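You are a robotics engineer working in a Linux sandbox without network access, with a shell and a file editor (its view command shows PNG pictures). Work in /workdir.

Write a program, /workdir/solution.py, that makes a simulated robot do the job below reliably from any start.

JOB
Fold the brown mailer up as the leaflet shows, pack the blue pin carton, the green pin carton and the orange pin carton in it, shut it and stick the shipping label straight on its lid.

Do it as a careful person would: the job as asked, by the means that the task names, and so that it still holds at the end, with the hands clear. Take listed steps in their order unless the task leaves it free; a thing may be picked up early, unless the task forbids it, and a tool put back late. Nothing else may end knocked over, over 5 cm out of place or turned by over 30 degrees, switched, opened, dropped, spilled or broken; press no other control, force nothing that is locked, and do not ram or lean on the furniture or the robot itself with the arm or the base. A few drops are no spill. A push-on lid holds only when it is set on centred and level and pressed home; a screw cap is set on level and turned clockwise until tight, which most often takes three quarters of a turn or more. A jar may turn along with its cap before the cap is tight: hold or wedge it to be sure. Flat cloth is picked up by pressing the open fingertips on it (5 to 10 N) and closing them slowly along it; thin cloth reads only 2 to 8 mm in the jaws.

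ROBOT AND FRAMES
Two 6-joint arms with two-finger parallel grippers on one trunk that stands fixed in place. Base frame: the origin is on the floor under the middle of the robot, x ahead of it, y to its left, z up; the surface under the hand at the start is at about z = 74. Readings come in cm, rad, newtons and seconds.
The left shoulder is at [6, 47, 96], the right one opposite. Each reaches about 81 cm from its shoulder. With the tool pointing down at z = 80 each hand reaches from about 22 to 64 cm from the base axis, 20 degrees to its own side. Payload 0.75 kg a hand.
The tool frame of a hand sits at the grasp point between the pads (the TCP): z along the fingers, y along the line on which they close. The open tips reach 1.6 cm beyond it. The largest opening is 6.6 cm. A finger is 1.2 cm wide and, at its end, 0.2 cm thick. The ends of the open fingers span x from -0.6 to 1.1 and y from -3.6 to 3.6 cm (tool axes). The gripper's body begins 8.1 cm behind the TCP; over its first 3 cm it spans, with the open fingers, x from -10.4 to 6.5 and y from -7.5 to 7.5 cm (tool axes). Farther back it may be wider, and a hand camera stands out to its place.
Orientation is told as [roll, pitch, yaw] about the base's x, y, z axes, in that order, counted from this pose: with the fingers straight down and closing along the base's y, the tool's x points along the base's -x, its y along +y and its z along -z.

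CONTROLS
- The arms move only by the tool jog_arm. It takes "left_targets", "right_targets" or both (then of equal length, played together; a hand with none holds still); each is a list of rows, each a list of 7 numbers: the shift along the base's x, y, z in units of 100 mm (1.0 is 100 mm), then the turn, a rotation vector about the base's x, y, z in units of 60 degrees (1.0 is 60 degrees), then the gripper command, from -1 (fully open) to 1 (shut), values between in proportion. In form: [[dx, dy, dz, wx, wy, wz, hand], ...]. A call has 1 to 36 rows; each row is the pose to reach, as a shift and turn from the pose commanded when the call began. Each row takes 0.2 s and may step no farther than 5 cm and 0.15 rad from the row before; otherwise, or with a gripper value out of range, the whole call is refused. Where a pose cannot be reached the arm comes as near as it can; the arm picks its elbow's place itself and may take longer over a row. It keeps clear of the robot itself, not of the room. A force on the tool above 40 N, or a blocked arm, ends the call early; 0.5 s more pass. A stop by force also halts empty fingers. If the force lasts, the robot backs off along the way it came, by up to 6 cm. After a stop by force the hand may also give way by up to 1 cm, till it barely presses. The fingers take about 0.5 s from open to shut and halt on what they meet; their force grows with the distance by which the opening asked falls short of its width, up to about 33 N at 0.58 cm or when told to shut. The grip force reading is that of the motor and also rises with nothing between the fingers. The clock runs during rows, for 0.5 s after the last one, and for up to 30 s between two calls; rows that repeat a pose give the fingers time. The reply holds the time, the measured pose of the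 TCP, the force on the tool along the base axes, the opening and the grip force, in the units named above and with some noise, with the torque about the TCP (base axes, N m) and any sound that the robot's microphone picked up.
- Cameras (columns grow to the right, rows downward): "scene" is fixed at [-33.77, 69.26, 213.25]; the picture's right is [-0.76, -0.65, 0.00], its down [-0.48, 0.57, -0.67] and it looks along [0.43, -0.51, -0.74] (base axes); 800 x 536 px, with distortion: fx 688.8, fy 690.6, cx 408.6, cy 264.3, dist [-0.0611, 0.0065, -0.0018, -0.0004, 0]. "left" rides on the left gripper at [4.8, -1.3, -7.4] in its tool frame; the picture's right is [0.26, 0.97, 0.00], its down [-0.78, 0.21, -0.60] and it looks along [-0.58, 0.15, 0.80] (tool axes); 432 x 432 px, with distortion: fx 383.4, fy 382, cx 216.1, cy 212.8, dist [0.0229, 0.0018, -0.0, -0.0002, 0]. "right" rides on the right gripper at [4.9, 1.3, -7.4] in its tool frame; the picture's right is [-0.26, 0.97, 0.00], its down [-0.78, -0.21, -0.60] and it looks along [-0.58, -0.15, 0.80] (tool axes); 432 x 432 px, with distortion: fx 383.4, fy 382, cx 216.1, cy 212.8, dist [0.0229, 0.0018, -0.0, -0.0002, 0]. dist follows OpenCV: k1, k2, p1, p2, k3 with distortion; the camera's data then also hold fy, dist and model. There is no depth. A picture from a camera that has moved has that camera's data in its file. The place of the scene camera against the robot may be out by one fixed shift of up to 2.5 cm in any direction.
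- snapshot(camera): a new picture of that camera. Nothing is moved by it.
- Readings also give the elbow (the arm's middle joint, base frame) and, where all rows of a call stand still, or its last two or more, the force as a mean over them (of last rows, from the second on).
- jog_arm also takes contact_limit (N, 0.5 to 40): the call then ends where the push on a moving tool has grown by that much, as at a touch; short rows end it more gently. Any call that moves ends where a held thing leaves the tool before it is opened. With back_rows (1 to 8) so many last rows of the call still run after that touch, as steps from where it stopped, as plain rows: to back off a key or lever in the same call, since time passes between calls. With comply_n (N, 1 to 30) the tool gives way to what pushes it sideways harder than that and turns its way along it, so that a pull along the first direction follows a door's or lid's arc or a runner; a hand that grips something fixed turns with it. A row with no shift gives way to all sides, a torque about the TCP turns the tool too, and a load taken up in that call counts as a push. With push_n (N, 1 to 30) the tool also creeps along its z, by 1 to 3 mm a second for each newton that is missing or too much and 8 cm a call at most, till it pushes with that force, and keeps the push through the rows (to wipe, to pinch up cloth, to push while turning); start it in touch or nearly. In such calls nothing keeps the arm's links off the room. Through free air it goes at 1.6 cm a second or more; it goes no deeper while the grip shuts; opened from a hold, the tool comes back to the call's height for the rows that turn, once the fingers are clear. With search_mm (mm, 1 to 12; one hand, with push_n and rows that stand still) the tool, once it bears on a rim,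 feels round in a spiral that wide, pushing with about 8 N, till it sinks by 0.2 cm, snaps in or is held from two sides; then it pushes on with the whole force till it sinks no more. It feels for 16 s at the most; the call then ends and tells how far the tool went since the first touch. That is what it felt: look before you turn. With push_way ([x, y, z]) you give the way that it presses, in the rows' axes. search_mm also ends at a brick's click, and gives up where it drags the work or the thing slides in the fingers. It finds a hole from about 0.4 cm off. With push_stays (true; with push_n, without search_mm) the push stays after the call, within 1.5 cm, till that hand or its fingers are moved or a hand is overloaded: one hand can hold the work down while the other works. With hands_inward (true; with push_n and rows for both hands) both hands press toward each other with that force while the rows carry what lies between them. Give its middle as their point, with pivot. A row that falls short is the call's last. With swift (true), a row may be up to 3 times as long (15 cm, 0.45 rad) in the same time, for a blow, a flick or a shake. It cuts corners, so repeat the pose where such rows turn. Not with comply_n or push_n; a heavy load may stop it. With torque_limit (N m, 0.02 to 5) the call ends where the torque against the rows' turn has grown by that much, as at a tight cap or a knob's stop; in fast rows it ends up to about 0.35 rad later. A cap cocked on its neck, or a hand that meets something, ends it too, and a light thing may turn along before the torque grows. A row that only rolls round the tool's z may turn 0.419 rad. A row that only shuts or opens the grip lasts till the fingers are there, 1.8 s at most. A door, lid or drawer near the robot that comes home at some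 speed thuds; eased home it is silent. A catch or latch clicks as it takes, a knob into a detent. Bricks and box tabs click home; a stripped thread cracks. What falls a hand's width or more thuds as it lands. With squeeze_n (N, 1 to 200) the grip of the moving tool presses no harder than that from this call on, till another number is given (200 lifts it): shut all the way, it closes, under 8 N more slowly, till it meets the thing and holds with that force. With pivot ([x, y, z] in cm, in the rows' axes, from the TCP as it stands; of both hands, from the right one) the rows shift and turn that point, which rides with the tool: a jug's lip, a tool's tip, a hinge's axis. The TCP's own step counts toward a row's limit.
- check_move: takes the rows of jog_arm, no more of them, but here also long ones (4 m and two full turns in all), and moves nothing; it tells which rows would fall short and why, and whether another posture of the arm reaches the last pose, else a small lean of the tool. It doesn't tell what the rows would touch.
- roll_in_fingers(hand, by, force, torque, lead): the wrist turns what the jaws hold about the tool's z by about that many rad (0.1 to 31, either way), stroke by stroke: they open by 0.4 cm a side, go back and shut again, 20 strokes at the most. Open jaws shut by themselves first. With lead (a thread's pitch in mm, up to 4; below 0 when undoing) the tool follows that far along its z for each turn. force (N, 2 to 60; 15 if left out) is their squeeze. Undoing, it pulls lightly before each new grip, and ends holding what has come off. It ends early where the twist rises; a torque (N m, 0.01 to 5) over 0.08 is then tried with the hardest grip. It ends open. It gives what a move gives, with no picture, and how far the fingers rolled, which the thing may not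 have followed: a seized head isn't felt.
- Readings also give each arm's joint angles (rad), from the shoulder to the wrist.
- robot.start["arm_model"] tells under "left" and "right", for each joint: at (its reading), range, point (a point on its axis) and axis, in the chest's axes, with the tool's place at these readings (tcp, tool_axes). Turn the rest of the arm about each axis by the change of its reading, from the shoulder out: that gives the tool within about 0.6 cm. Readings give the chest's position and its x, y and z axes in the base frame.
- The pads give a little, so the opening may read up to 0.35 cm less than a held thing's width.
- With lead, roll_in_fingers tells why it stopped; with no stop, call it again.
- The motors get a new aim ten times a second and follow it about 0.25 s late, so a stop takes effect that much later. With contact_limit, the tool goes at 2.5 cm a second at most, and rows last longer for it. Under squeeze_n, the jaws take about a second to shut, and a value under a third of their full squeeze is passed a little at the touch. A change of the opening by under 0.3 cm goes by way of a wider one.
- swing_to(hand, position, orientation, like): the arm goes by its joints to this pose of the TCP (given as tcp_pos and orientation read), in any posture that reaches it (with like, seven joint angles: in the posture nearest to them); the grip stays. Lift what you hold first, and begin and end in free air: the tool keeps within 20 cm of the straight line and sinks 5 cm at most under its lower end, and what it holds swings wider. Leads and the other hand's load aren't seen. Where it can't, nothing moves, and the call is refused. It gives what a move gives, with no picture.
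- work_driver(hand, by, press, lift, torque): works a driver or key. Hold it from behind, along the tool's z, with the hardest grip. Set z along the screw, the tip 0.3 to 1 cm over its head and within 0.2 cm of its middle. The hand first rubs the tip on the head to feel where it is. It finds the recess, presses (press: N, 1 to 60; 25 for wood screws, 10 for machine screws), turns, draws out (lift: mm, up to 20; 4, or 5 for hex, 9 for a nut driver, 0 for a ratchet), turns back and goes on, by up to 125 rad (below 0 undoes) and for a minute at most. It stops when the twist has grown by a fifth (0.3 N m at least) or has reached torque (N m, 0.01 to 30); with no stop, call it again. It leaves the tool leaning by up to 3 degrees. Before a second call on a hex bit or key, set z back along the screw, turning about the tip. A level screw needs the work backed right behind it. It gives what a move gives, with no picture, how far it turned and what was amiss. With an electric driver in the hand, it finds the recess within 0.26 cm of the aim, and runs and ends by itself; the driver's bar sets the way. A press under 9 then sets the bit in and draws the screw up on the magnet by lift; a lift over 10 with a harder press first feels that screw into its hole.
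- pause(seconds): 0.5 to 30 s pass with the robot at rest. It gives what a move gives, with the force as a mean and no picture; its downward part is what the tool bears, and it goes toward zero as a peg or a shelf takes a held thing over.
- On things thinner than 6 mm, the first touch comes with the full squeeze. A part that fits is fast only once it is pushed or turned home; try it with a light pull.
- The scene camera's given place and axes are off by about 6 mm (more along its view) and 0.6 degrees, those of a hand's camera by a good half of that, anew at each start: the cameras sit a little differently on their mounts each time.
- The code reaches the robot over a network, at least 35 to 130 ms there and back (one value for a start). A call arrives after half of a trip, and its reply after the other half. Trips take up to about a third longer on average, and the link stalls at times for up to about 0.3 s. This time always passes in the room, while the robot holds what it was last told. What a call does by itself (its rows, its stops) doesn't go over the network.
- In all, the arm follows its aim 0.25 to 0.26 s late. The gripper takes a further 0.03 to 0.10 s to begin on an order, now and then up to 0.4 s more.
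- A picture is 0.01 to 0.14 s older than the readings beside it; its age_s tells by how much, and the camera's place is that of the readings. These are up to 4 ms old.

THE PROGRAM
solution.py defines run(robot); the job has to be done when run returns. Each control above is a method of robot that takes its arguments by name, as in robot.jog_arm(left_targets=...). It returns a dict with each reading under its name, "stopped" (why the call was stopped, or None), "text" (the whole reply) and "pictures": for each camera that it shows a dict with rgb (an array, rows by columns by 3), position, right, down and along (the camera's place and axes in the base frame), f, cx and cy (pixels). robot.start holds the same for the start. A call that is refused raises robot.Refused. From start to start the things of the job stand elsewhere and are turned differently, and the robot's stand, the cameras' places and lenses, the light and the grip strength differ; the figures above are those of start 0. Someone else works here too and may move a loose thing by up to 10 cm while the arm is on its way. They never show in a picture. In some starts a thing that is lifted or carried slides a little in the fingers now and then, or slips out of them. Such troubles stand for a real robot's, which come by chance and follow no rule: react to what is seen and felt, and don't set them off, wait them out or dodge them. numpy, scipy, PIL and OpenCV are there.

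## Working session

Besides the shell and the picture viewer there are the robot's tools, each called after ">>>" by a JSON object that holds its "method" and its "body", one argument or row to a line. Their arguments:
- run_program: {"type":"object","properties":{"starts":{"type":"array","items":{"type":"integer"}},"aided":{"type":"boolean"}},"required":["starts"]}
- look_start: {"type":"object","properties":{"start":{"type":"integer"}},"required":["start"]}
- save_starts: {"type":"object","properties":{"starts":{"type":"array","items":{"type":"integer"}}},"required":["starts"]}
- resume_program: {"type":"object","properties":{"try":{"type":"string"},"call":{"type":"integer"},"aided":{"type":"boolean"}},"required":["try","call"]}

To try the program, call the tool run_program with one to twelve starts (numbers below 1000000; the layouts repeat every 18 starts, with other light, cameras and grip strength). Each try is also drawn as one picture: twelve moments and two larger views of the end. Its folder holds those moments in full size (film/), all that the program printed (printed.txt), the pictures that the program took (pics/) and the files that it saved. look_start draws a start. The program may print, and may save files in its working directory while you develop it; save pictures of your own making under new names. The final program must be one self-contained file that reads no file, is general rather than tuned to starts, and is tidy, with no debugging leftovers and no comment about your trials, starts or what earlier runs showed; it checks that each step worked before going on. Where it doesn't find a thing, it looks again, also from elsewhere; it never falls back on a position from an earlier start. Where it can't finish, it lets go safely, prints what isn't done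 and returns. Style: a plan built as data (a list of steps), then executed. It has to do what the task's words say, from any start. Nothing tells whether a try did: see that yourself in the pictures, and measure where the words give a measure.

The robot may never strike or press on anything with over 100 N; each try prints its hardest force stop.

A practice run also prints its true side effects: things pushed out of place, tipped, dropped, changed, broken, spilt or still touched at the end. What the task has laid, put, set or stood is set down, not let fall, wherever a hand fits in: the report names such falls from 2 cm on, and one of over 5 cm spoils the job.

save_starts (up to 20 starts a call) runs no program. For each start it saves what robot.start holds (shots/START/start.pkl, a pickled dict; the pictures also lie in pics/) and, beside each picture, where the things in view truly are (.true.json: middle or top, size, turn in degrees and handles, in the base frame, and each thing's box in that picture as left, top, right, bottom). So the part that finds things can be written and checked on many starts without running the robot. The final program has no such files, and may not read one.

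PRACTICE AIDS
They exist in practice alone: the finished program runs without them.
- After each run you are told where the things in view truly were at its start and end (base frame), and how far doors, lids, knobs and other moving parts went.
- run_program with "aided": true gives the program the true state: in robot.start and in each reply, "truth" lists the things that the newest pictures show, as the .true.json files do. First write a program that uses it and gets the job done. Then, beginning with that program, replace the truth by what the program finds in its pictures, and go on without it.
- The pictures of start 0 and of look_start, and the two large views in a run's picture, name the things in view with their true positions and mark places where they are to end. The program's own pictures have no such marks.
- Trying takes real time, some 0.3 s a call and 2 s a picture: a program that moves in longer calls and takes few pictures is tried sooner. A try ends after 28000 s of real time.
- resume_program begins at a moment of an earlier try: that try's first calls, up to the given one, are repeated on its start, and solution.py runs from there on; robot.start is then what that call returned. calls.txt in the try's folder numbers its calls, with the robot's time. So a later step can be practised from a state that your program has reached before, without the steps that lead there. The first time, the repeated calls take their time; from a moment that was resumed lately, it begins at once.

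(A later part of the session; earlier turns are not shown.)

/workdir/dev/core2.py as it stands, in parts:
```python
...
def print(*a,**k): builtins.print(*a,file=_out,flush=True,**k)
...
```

View /workdir/start0/pics/000_scene.png

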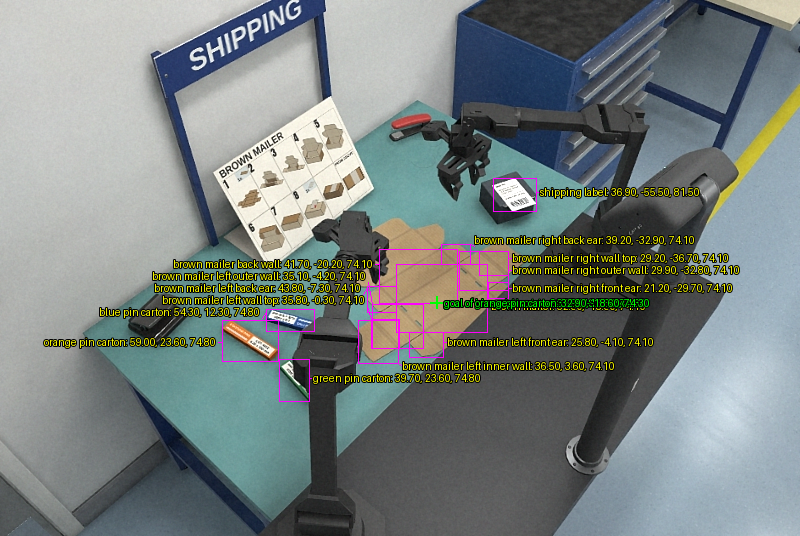

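```bash
cd /workdir; ls; ls runs; ls pics; cat dev/e7.py dev/e8.py dev/e6.py; cat dev/cam0.py dev/outline.py; python3 -c "
import json;d=json.load(open('shots/7/pics/000_scene.true.json'))
for t in (d if isinstance(d,list) else d['things']): print(t)" 2>&1 | cut -c1-260
```

```text
dev
mont.py
pics
runs
shots
solution.py
start0
002_start7
003_start7
004_start3
004_start7
005_start7
006_start7
007_start7
008_start7
009_start7
010_start7
011_start7
a.png
blank.png
leaf.png
m0.png
m1.png
m2.png
def body(g):
    g.go(left=W(pose([34,30,95],DOWN),w=0),right=W(pose([36,-30,95],DOWN),w=0))
    g.snap('scene'); B=boxpose(g)
    Rl=tool([0,-0.5,-1],[0,1,0])
    for u,vh,L,st,lean in ((8.8,10.49,5.24,(15,35,60),0),(-8.5,10.49,5.24,(15,45,80),0),(19.4,9.7,6.35,(15,60,90,115,136),0.25),(0,18.45,7.55,(15,60,90,120,150),0)):
        press(g,'left',B@tip([u,7,0.3],Rl))
        edgelift(g,'right','left',B,[u,-vh,0],[0,-1,0],L,st,flip=-1,lean=-lean)
        g.go(left=W(lifted(g.aim['left'],6),ZERO)); g.snap('scene'); state(g); B=boxpose(g)
    g.go(left=pose([34,35,95],DOWN),right=pose([36,-35,95],DOWN))
    g.read(g.robot.pause(seconds=10)); g.snap('scene'); state(g)
def a(g):
    g.snap('scene'); B=boxpose(g)
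    press(g,'left',B@tip([0,2,0.3],tool([0,-0.6,-1],[0,1,0])),12)
    R=tool([0,0.4,-1],[0,1,0]); r=5.5
    P=lambda a,r=5.5,H=np.array([0,-18.8,0.15]): B@tip(H+[0,-r*np.cos(np.radians(a))-0.3*np.sin(np.radians(a)),r*np.sin(np.radians(a))-0.3*np.cos(np.radians(a))],R)
    g.go(right=lifted(P(50),8)); g.go(right=P(50))
    for wait in (0,0,15,0,30):
        g.go(right=[P(a) for a in range(60,171,10)]+[W(P(176),[0,0,-6])],step=1.5); g.show('right'); state(g)
        if wait: g.pause(wait); state(g)
        g.go(right=[W(P(a),ZERO) for a in range(170,49,-10)],step=1.5); state(g,f'wait {wait}'); g.pause(3); state(g)
    for t in (10,30): g.pause(t); state(g,'rest')
    g.go(right=lifted(P(50),8)); R=tool([0,-0.0,-1],[0,1,0])
    P=lambda a,r=5.5,H=np.array([0,-18.8,0.15]): B@tip(H+[0,-r*np.cos(np.radians(a))+0.4*np.sin(np.radians(a)),r*np.sin(np.radians(a))+0.3*np.cos(np.radians(a))],R)
    g.go(right=lifted(P(140),6)); g.go(right=P(140))
    for a in (75,60,45,20,0):
        g.go(right=[P(b) for b in np.linspace(130,a,10)],step=1.5); g.show('right'); state(g)
        g.go(right=[P(b) for b in np.linspace(a,130,10)],step=1.5); state(g,'  back')
PLAN=[a]
def both(f): return {h:f(h,SIDE[h]) for h in HANDS}
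def body(g):
    KP[:]=[80,265,250,65,180,15]
    rng=np.random.default_rng(0)
    g.go(left=pose([34,30,95],DOWN),right=pose([36,-30,95],DOWN),grip={'left':1,'right':1})
    for (x,y),z in (((33,33),[0,0,-1]),((46,18),[-0.3,-0.3,-1])):
        P=lambda h,zz: tip([x,SIDE[h]*y-1,74+zz],tool([z[0]*0.5,z[1]*SIDE[h],z[2]],[0,1,0]))
        if x==46: P=lambda h,zz: tip([42,SIDE[h]*(40 if h=='left' else 30),74+zz],tool([0.5,SIDE[h]*-0.4,-1],[0,1,0]))
        g.go(**both(lambda h,s:P(h,8))); g.go(**both(lambda h,s:P(h,0.5)),step=1); g.settle('left'); g.settle('right')
        g.go(**both(lambda h,s:P(h,0)),push=both(lambda h,s:[0,0,-10]),hold=2)
        g.go(**both(lambda h,s:g.at[h]),push=both(lambda h,s:[0,0,-10]),hold=2)
        for i in range(22):
            N=rng.uniform(6,26); a=rng.uniform(0,6.28); F=np.array([0.55*N*np.cos(a),0.55*N*np.sin(a),-N])
            g.go(push=both(lambda h,s:F*[1,s,1]),hold=3); print(F.round(1),end=' '); g.show('left'); g.show('right'); print()
        g.go(push=both(lambda h,s:[0,0,0]),hold=3)
        g.go(**both(lambda h,s:P(h,8)))
from kin import *
import pickle
np.set_printoptions(precision=2,suppress=True,linewidth=200)
def campose(c): 
    return pose(c['position'],Rot.from_matrix(np.c_[c['right'],c['down'],c['along']]).as_matrix())
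def proj(c,T,P):
    X=apply(inv(T),P); x=X[...,0]/X[...,2]; y=X[...,1]/X[...,2]
    k1,k2,p1,p2,k3=c['dist']; r=x*x+y*y; d=1+r*(k1+r*(k2+r*k3))
    return np.stack([c['f']*(x*d+2*p1*x*y+p2*(r+2*x*x))+c['cx'],c['fy']*(y*d+p1*(r+2*y*y)+2*p2*x*y)+c['cy']],-1)
def rectify(c,T,B,u0=-15,u1=33,v0=-29,v1=29,s=20,z=0.15):
    U,V=np.meshgrid(u1-np.arange(int((u1-u0)*s))/s,v1-np.arange(int((v1-v0)*s))/s,indexing='ij')
    P=apply(B,np.stack([U,V,U*0+z],-1)); m=proj(c,T,P).astype(np.float32)
    return cv2.remap(c['rgb'],m[...,0],m[...,1],cv2.INTER_CUBIC)
def jac(h,q):
    T=forward(h,q); J=np.zeros((6,6))
    for j in range(6):
        d=np.zeros(6);d[j]=1e-5;U=forward(h,q+d); J[:3,j]=(U[:3,3]-T[:3,3])/1e-3; J[3:,j]=rotvec(U[:3,:3]@T[:3,:3].T)/1e-5
    return J
from cam0 import *
from scipy.optimize import least_squares
from scipy.ndimage import map_coordinates, gaussian_filter
from PIL import Image
half=[(-12.95,0),(-12.95,10.55),(-12.75,10.55),(-12.75,13.3),(-11.3,15.75),(-6.3,15.75),(-5.8,15.75),(-5.8,18.13),(-5.35,18.13),(-5.35,26.0),(5.35,26.0),(5.35,18.13),(5.8,18.13),(5.8,15.75),(11.3,15.75),(12.75,13.3),(12.75,10.55),(13.2,10.2),(13.8,11.9),(15.4,14.1),(17.9,16.05),(20.9,16.05),(23.1,9.7),(23.8,9.7),(23.8,9.2),(28.4,9.2),(29.8,8.6),(30.4,7.2),(30.4,0)]
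poly=np.array(half+[(u,-v) for u,v in half[::-1][1:-1]])
def samples(poly,step=0.4):
    P=[];N=[]
    for a,b in zip(poly,np.roll(poly,-1,0)):
        L=np.linalg.norm(b-a)
        if L<1: continue
        d=(b-a)/L
        for t in np.arange(0.3,L-0.29,step): P.append(a+d*t);N.append([-d[1],d[0]])
    return np.array(P),np.array(N)
P,N=samples(poly)
for su in(1,-1):
  for sv in(1,-1):
    sl=np.array([(1.8,10.0),(4.15,10.0),(4.15,10.45),(1.8,10.45)])*[su,sv]
    if su*sv<0: sl=sl[::-1]
    p,n=samples(sl,0.2); P=np.r_[P,p]; N=np.r_[N,n]
P=np.c_[P,P[:,0]*0+0.15];N=np.c_[N,N[:,0]*0]
def fit(c,B):
    T0=campose(c); im=gaussian_filter(c['rgb'].astype(float),(0.7,0.7,0)); x=np.zeros(6)
    TT=lambda x: pose(T0[:3,3]+x[:3],turn(x[3:]/57.3)@T0[:3,:3])
    W=apply(B,P);W2=apply(B,P+0.1*N)
    for rad in (25,15,8,4,3,2):
        a=proj(c,TT(x),W); n=proj(c,TT(x),W2)-a; t=proj(c,TT(x),apply(B,P+0.1*np.cross(N,[0,0,1])))-a
        m=np.c_[-t[:,1],t[:,0]]; m/=np.linalg.norm(m,axis=1)[:,None]; n=m*np.sign((m*n).sum(1))[:,None]
        ok=(a>3).all(1)&(a<[im.shape[1]-4,im.shape[0]-4]).all(1)
        s=np.arange(-rad-2,rad+2.01,0.25); Q=a[:,None]+s[None,:,None]*n[:,None]
        C=np.stack([map_coordinates(im[...,k],[Q[...,1],Q[...,0]],order=1,mode='nearest') for k in range(3)],-1)
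        br=(C[...,0]-C[...,2])/(C.sum(-1)+30)
        G=(C[:,4:-12,0]-C[:,12:-4,0])*(br[:,:-16]>0.08)*(br[:,16:]<0.08)*(C[:,16:].sum(-1)>170)
        k=G.argmax(1); ok&=G.max(1)>10; tgt=Q[np.arange(len(k)),k+8]
        f=lambda x: np.r_[((proj(c,TT(x),W[ok])-tgt[ok])*n[ok]).sum(1),x[:3]/1.0,x[3:]/3]
        x=least_squares(f,x,loss='cauchy',f_scale=max(rad/5,0.5)).x
    return TT(x),x,np.median(np.abs(f(x))),ok.sum()
if __name__=='__main__':
    log=pickle.load(open('/workdir/runs/003_start7/log.pkl','rb'))
    S=[r for k,c,r in log if k=='snap'][-17:]
    B=pose([34.5,-1,74.15],rz(np.radians(2.3)))
    acc=[]
    for r in S:
        h=list(r['pictures'])[0]; c=r['pictures'][h]; T,x,e,n=fit(c,B)
        if h!='scene':
            Tm=pose(r[h+'_tcp_pos'],from_rpy(r[h+'_orientation'])); Tt=T@inv(campose(c))@Tm
            print(h,x,round(e,2),n,'tcp',Tt[:3,3]-Tm[:3,3],'rot tool',np.degrees(rotvec(Tm[:3,:3].T@Tt[:3,:3])),np.degrees(inverse(h,Tt)-inverse(h,Tm)))
            im=rectify(c,T,B,s=30); acc+=[im[:,:900].copy(),np.roll(im[:,::-1],1,1)[:,:900].copy()]
        else: print(x,e,n)
    A=np.array(acc); M=np.zeros(A.shape[1:],np.uint8)
    for i in range(0,A.shape[1],40):
        a=A[:,i:i+40].astype(np.float32); a[a.sum(-1)<170]=np.nan; M[i:i+40]=np.nan_to_num(np.nanmedian(a,0))
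    Image.fromarray(M).save('../pics/blank.png')
    for u in range(-15,34,1): cv2.line(M,(0,(33-u)*30),(2000,(33-u)*30),(255,0,0) if u%5==0 else (150,150,255),1)
    for v in range(0,29,1): cv2.line(M,((29-v)*30,0),((29-v)*30,2000),(255,0,0) if v%5==0 else (150,150,255),1)
    Image.fromarray(M).save('../pics/a.png')
    for r in S:
        for t in r['truth']:
            if 'tuck' in t['name']: print(t, apply(inv(B),t['pivot']),apply(inv(B),t['centre']))
{'name': 'brown mailer', 'centre': [34.5, -1.0, 74.1], 'size': [21.6, 11.3, 0.3], 'yaw': -88.0, 'tilt': 0, 'foot_top_z': [74.0, 74.3], 'box': [400, 295, 472, 356]}
{'name': 'blue pin carton', 'centre': [51.0, 28.6, 74.8], 'size': [15.6, 3.0, 1.6], 'yaw': -180.0, 'tilt': 0, 'foot_top_z': [74.0, 75.6], 'box': [285, 363, 354, 395]}
{'name': 'brown mailer inside', 'top': [34.9, -1.0, 74.3], 'size': [17.2, 8.6], 'yaw': -88.0}
{'name': 'green pin carton', 'centre': [52.8, 21.8, 74.8], 'size': [15.6, 3.0, 1.6], 'yaw': -9.0, 'tilt': 0, 'foot_top_z': [74.0, 75.6], 'box': [296, 341, 359, 377]}
{'name': 'orange pin carton', 'centre': [55.2, 35.8, 74.8], 'size': [15.6, 3.0, 1.6], 'yaw': -17.0, 'tilt': 0, 'foot_top_z': [74.0, 75.6], 'box': [256, 372, 316, 418]}
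{'name': 'shipping label', 'centre': [43.1, -52.7, 81.5], 'size': [7.6, 11.4, 0.0], 'yaw': -108.0, 'tilt': 0, 'foot_top_z': [81.4, 81.6], 'box': [460, 191, 496, 211]}
{'name': 'brown mailer right outer wall', 'centre': [35.1, -15.5, 74.1], 'moves': 'turns', 'axis': [-1.0, -0.04, 0.0], 'pivot': [34.9, -11.8, 74.1], 'now': -0.0, 'shut_open': [90.0, 0.0], 'box': [431, 280, 481, 304]}
{'name': 'brown mailer left inner wall', 'centre': [33.7, 21.4, 74.1], 'handles': [[33.6, 24.2, 74.1]], 'moves': 'turns', 'axis': [1.0, 0.04, 0.0], 'pivot': [33.8, 17.8, 74.1], 'now': 0.0, 'shut_open': [90.0, 0.0], 'box': [377, 366, 434, 399]}
{'name': 'brown mailer right front ear', 'centre': [25.8, -14.4, 74.1], 'handles': [[26.3, -16.3, 74.1]], 'moves': 'turns', 'axis': [-1.0, -0.04, 0.0], 'pivot': [25.5, -11.8, 74.1], 'now': -0.0, 'shut_open': [90.0, 0.0], 'box': [474, 294, 487, 308]}
{'name': 'brown mailer left wall top', 'centre': [33.8, 17.5, 74.1], 'moves': 'turns', 'axis': [1.0, 0.04, 0.0], 'pivot': [33.8, 17.1, 74.1], 'now': 0.0, 'shut_open': [90.0, 0.0], 'box': [389, 364, 435, 377]}
{'name': 'brown mailer right wall top', 'centre': [35.2, -19.5, 74.1], 'moves': 'turns', 'axis': [-1.0, -0.04, 0.0], 'pivot': [35.2, -19.1, 74.1], 'now': 0.0, 'shut_open': [90.0, 0.0], 'box': [441, 279, 480, 288]}
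{'name': 'brown mailer front wall', 'centre': [25.2, -1.4, 74.1], 'moves': 'turns', 'axis': [-0.04, 1.0, 0.0], 'pivot': [28.9, -1.2, 74.1], 'now': -0.0, 'shut_open': [90.0, 0.0], 'box': [447, 304, 488, 363]}
{'name': 'brown mailer right back ear', 'centre': [44.2, -13.7, 74.1], 'handles': [[43.8, -15.6, 74.1]], 'moves': 'turns', 'axis': [-1.0, -0.04, 0.0], 'pivot': [44.3, -11.1, 74.1], 'now': 0.0, 'shut_open': [90.0, 0.0], 'box': [405, 280, 435, 295]}
{'name': 'brown mailer left outer wall', 'centre': [34.0, 13.5, 74.1], 'moves': 'turns', 'axis': [1.0, 0.04, 0.0], 'pivot': [34.1, 9.8, 74.1], 'now': -0.0, 'shut_open': [90.0, 0.0], 'box': [388, 344, 446, 377]}
{'name': 'brown mailer back wall', 'centre': [43.8, -0.7, 74.1], 'moves': 'turns', 'axis': [0.04, -1.0, 0.0], 'pivot': [40.2, -0.8, 74.1], 'now': -0.0, 'shut_open': [90.0, 0.0], 'box': [372, 290, 431, 344]}
{'name': 'brown mailer left back ear', 'centre': [43.2, 12.3, 74.1], 'handles': [[42.7, 14.2, 74.1]], 'moves': 'turns', 'axis': [1.0, 0.04, 0.0], 'pivot': [43.5, 9.8, 74.1], 'now': 0.0, 'shut_open': [90.0, 0.0], 'box': [370, 337, 399, 357]}
```

View /workdir/pics/leaf.png

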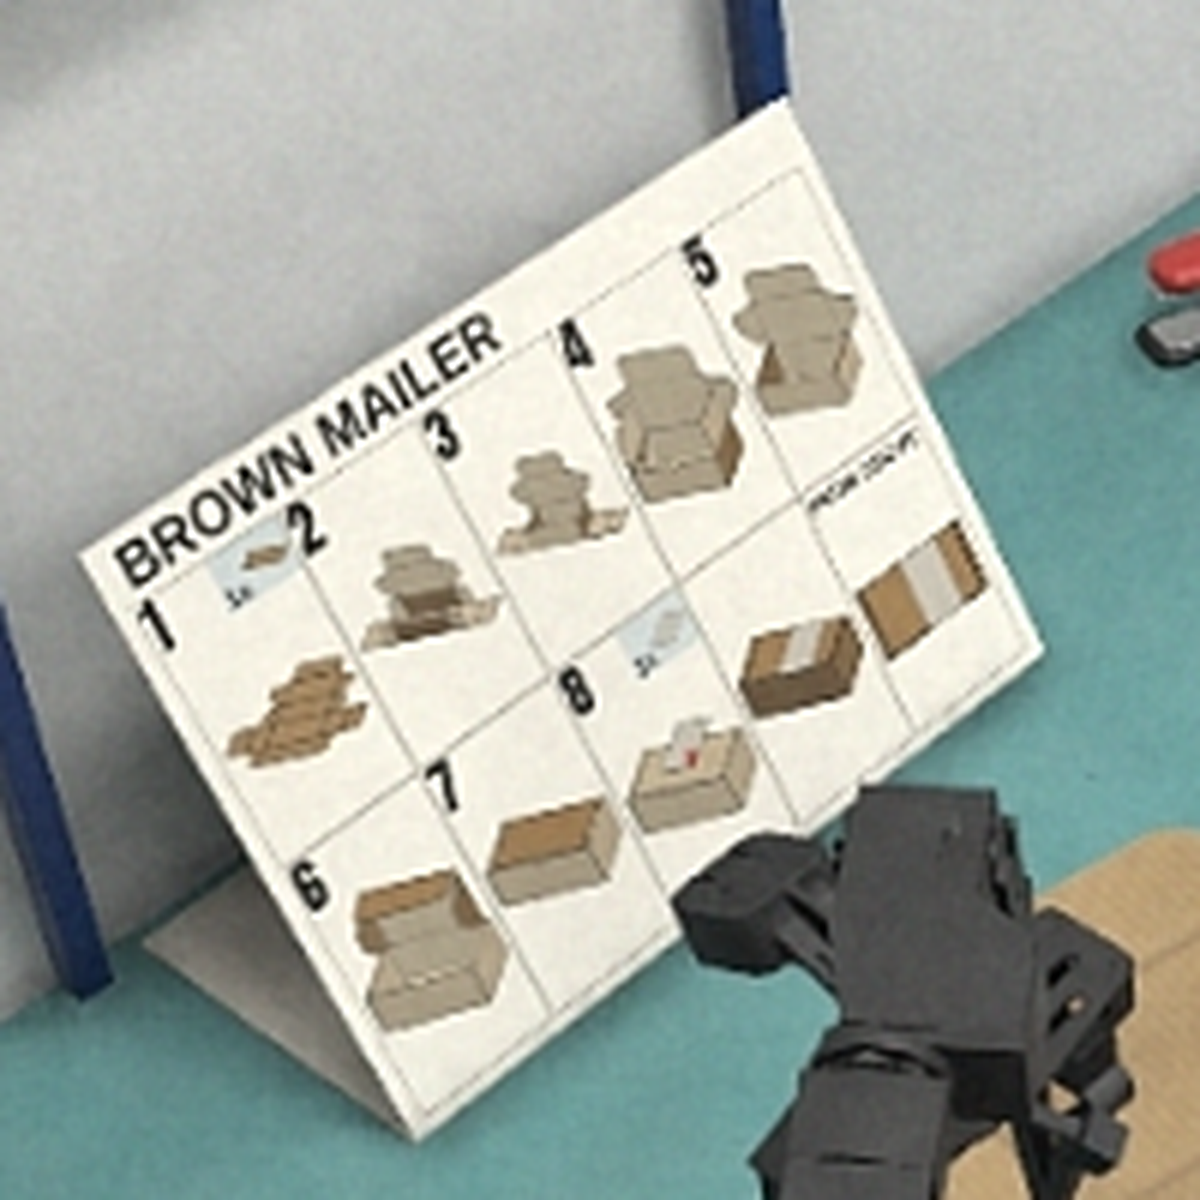

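View /workdir/pics/blank.png

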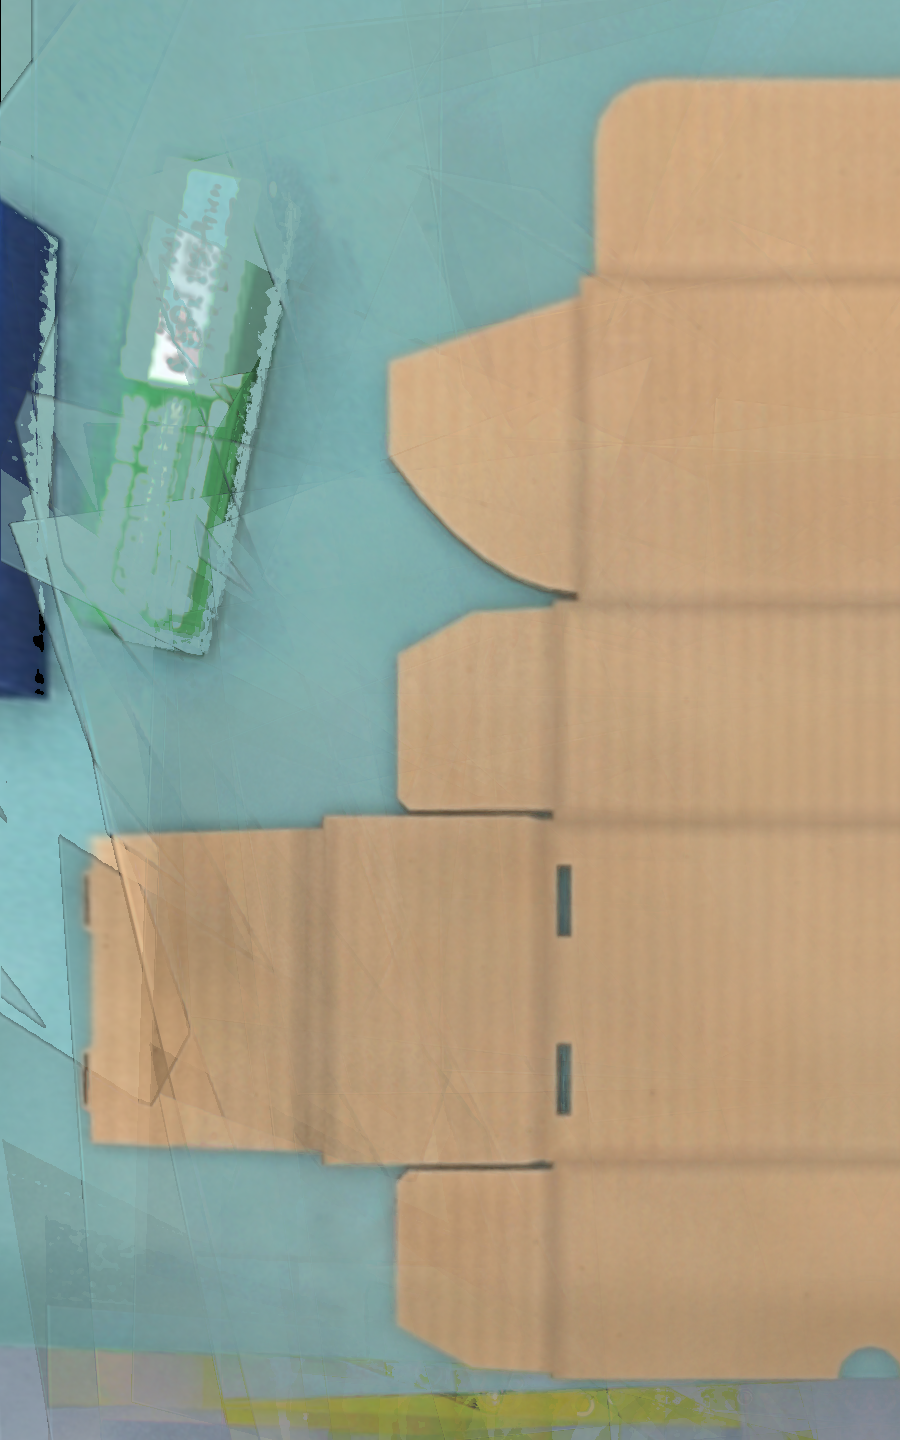

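```bash
cd /workdir; cat mont.py; ls runs/011_start7 runs/011_start7/film; cat dev/lay.py
```

```text
import sys
from PIL import Image, ImageDraw
def mont(files,out,cols=3,scale=1.0):
    ims=[Image.open(f).convert('RGB') for f in files]
    w=max(i.width for i in ims);h=max(i.height for i in ims)
    w=int(w*scale);h=int(h*scale)
    rows=(len(ims)+cols-1)//cols
    W=Image.new('RGB',(w*cols,h*rows))
    for k,(i,f) in enumerate(zip(ims,files)):
        i=i.resize((int(i.width*scale),int(i.height*scale)),Image.LANCZOS)
        ImageDraw.Draw(i).text((3,3),f.split('/')[-1],fill=(255,255,0))
        W.paste(i,((k%cols)*w,(k//cols)*h))
    W.save(out)
if __name__=='__main__':
    mont(sys.argv[4:],sys.argv[1],int(sys.argv[2]),float(sys.argv[3]))
runs/011_start7:
calls.txt
film
film.png
log.pkl
marks.pkl
out.txt
pics
printed.txt
solution.py

runs/011_start7/film:
00_0s.png
01_17s.png
02_34s.png
03_52s.png
04_69s.png
05_87s.png
06_107s.png
07_118s.png
08_144s.png
09_187s.png
10_266s.png
11_297s.png
from kin import *
import json,glob
from PIL import Image
half=[(-12.95,0),(-12.95,10.55),(-12.75,13.3),(-11.3,15.75),(-5.8,15.75),(-5.35,26.0),(5.35,26.0),(5.8,15.75),(11.3,15.75),(12.75,13.3),(12.75,10.55),(15.4,14.1),(17.9,16.05),(20.9,16.05),(23.1,9.7),(30.4,9.2),(30.4,0)]
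poly=np.array(half+[(u,-v) for u,v in half[::-1]])
tiles=[];s=3
for k in range(18):
    T={}
    for f in glob.glob(f'../shots/{k}/**/*.true.json',recursive=True):
        d=json.load(open(f)); d=d if isinstance(d,list) else d.get('things',d)
        for t in d: T[t['name']]=t
    im=np.full((80*s,150*s,3),255,np.uint8)
    px=lambda P: np.round(np.c_[(75-P[:,1])*s,(85-P[:,0])*s]).astype(np.int32)
    for x in range(10,81,10): cv2.line(im,*map(tuple,px(np.array([[x,-75],[x,75]]))),(220,220,220))
    for y in range(-70,71,10): cv2.line(im,*map(tuple,px(np.array([[5,y],[85,y]]))),(220,220,220) if y else (150,150,150))
    cv2.line(im,*map(tuple,px(np.array([[19,-60],[19,60]]))),(0,0,0))
    for n,t in T.items():
        if 'size' not in t or 'centre' not in t: continue
        R=rz(np.radians(t['yaw']+(90 if n=='brown mailer' else 0)))[:2,:2]; a,b=t['size'][:2]
        P=poly if n=='brown mailer' else np.array([[a,b],[a,-b],[-a,-b],[-a,b]])/2
        col={'brown':(200,150,100),'blue':(0,0,255),'green':(0,160,0),'orange':(255,130,0),'shipping':(200,200,0),'label':(60,60,60)}.get(n.split()[0],(255,0,255))
        cv2.polylines(im,[px(P@R.T+t['centre'][:2])],True,col,2)
    cv2.putText(im,str(k),(5,20),0,0.7,(255,0,0),2); cv2.rectangle(im,(0,0),(im.shape[1]-1,im.shape[0]-1),(0,0,0)); tiles.append(im)
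    if k==0: print([n for n in T if 'mailer' not in n])
tiles+=[tiles[0]*0]*2
Image.fromarray(np.vstack([np.hstack(tiles[i:i+4]) for i in range(0,20,4)])).save('../pics/a.png')
```

```bash
cd /workdir/dev; python3 lay.py >/dev/null; python3 - <<'E'
import json,glob,numpy as np
for k in range(18):
    T={}
    for f in glob.glob(f'../shots/{k}/**/*.true.json',recursive=True):
        d=json.load(open(f)); d=d if isinstance(d,list) else d.get('things',d)
        for t in d: T[t['name']]=t
    m=T['brown mailer']; l=T.get('shipping label')
    print(k,m['centre'][:2],m['yaw']+90,'label',l and (l['centre'][:2],l['yaw']+90))
E
```

```text
0 [32.5, -18.5] -10.0 label ([36.9, -55.5], -24.0)
1 [33.9, -4.5] -26.0 label ([36.4, -45.0], 9.0)
2 [32.5, 13.6] -20.0 label ([49.5, -32.1], 23.0)
3 [29.8, -5.0] 28.0 label ([51.3, -38.6], 33.0)
4 [34.8, -12.6] -33.0 label ([50.0, -43.7], 15.0)
5 [30.0, -4.6] 16.0 label ([45.7, -34.4], 5.0)
6 [34.8, -8.6] 20.0 label ([49.2, -41.2], 30.0)
7 [34.5, -1.0] 2.0 label ([43.1, -52.7], -18.0)
8 [29.0, 0.3] 30.0 label ([34.5, -42.2], 25.0)
9 [32.5, -5.7] -12.0 label ([37.0, -44.2], -34.0)
10 [34.1, -7.0] 18.0 label ([35.6, -43.1], -23.0)
11 [29.4, 0.6] -9.0 label ([43.8, -36.7], 19.0)
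12 [29.1, -18.4] -30.0 label ([45.0, -49.7], -3.0)
13 [28.0, 8.6] 8.0 label ([32.5, -36.3], 30.0)
14 [31.5, -7.7] -3.0 label ([54.0, -44.8], -18.0)
15 [35.0, -14.2] -29.0 label ([37.1, -48.0], -28.0)
16 [32.1, -2.0] -6.0 label ([48.9, -43.1], 31.0)
17 [26.1, 10.9] 32.0 label ([44.6, -33.7], -1.0)
```

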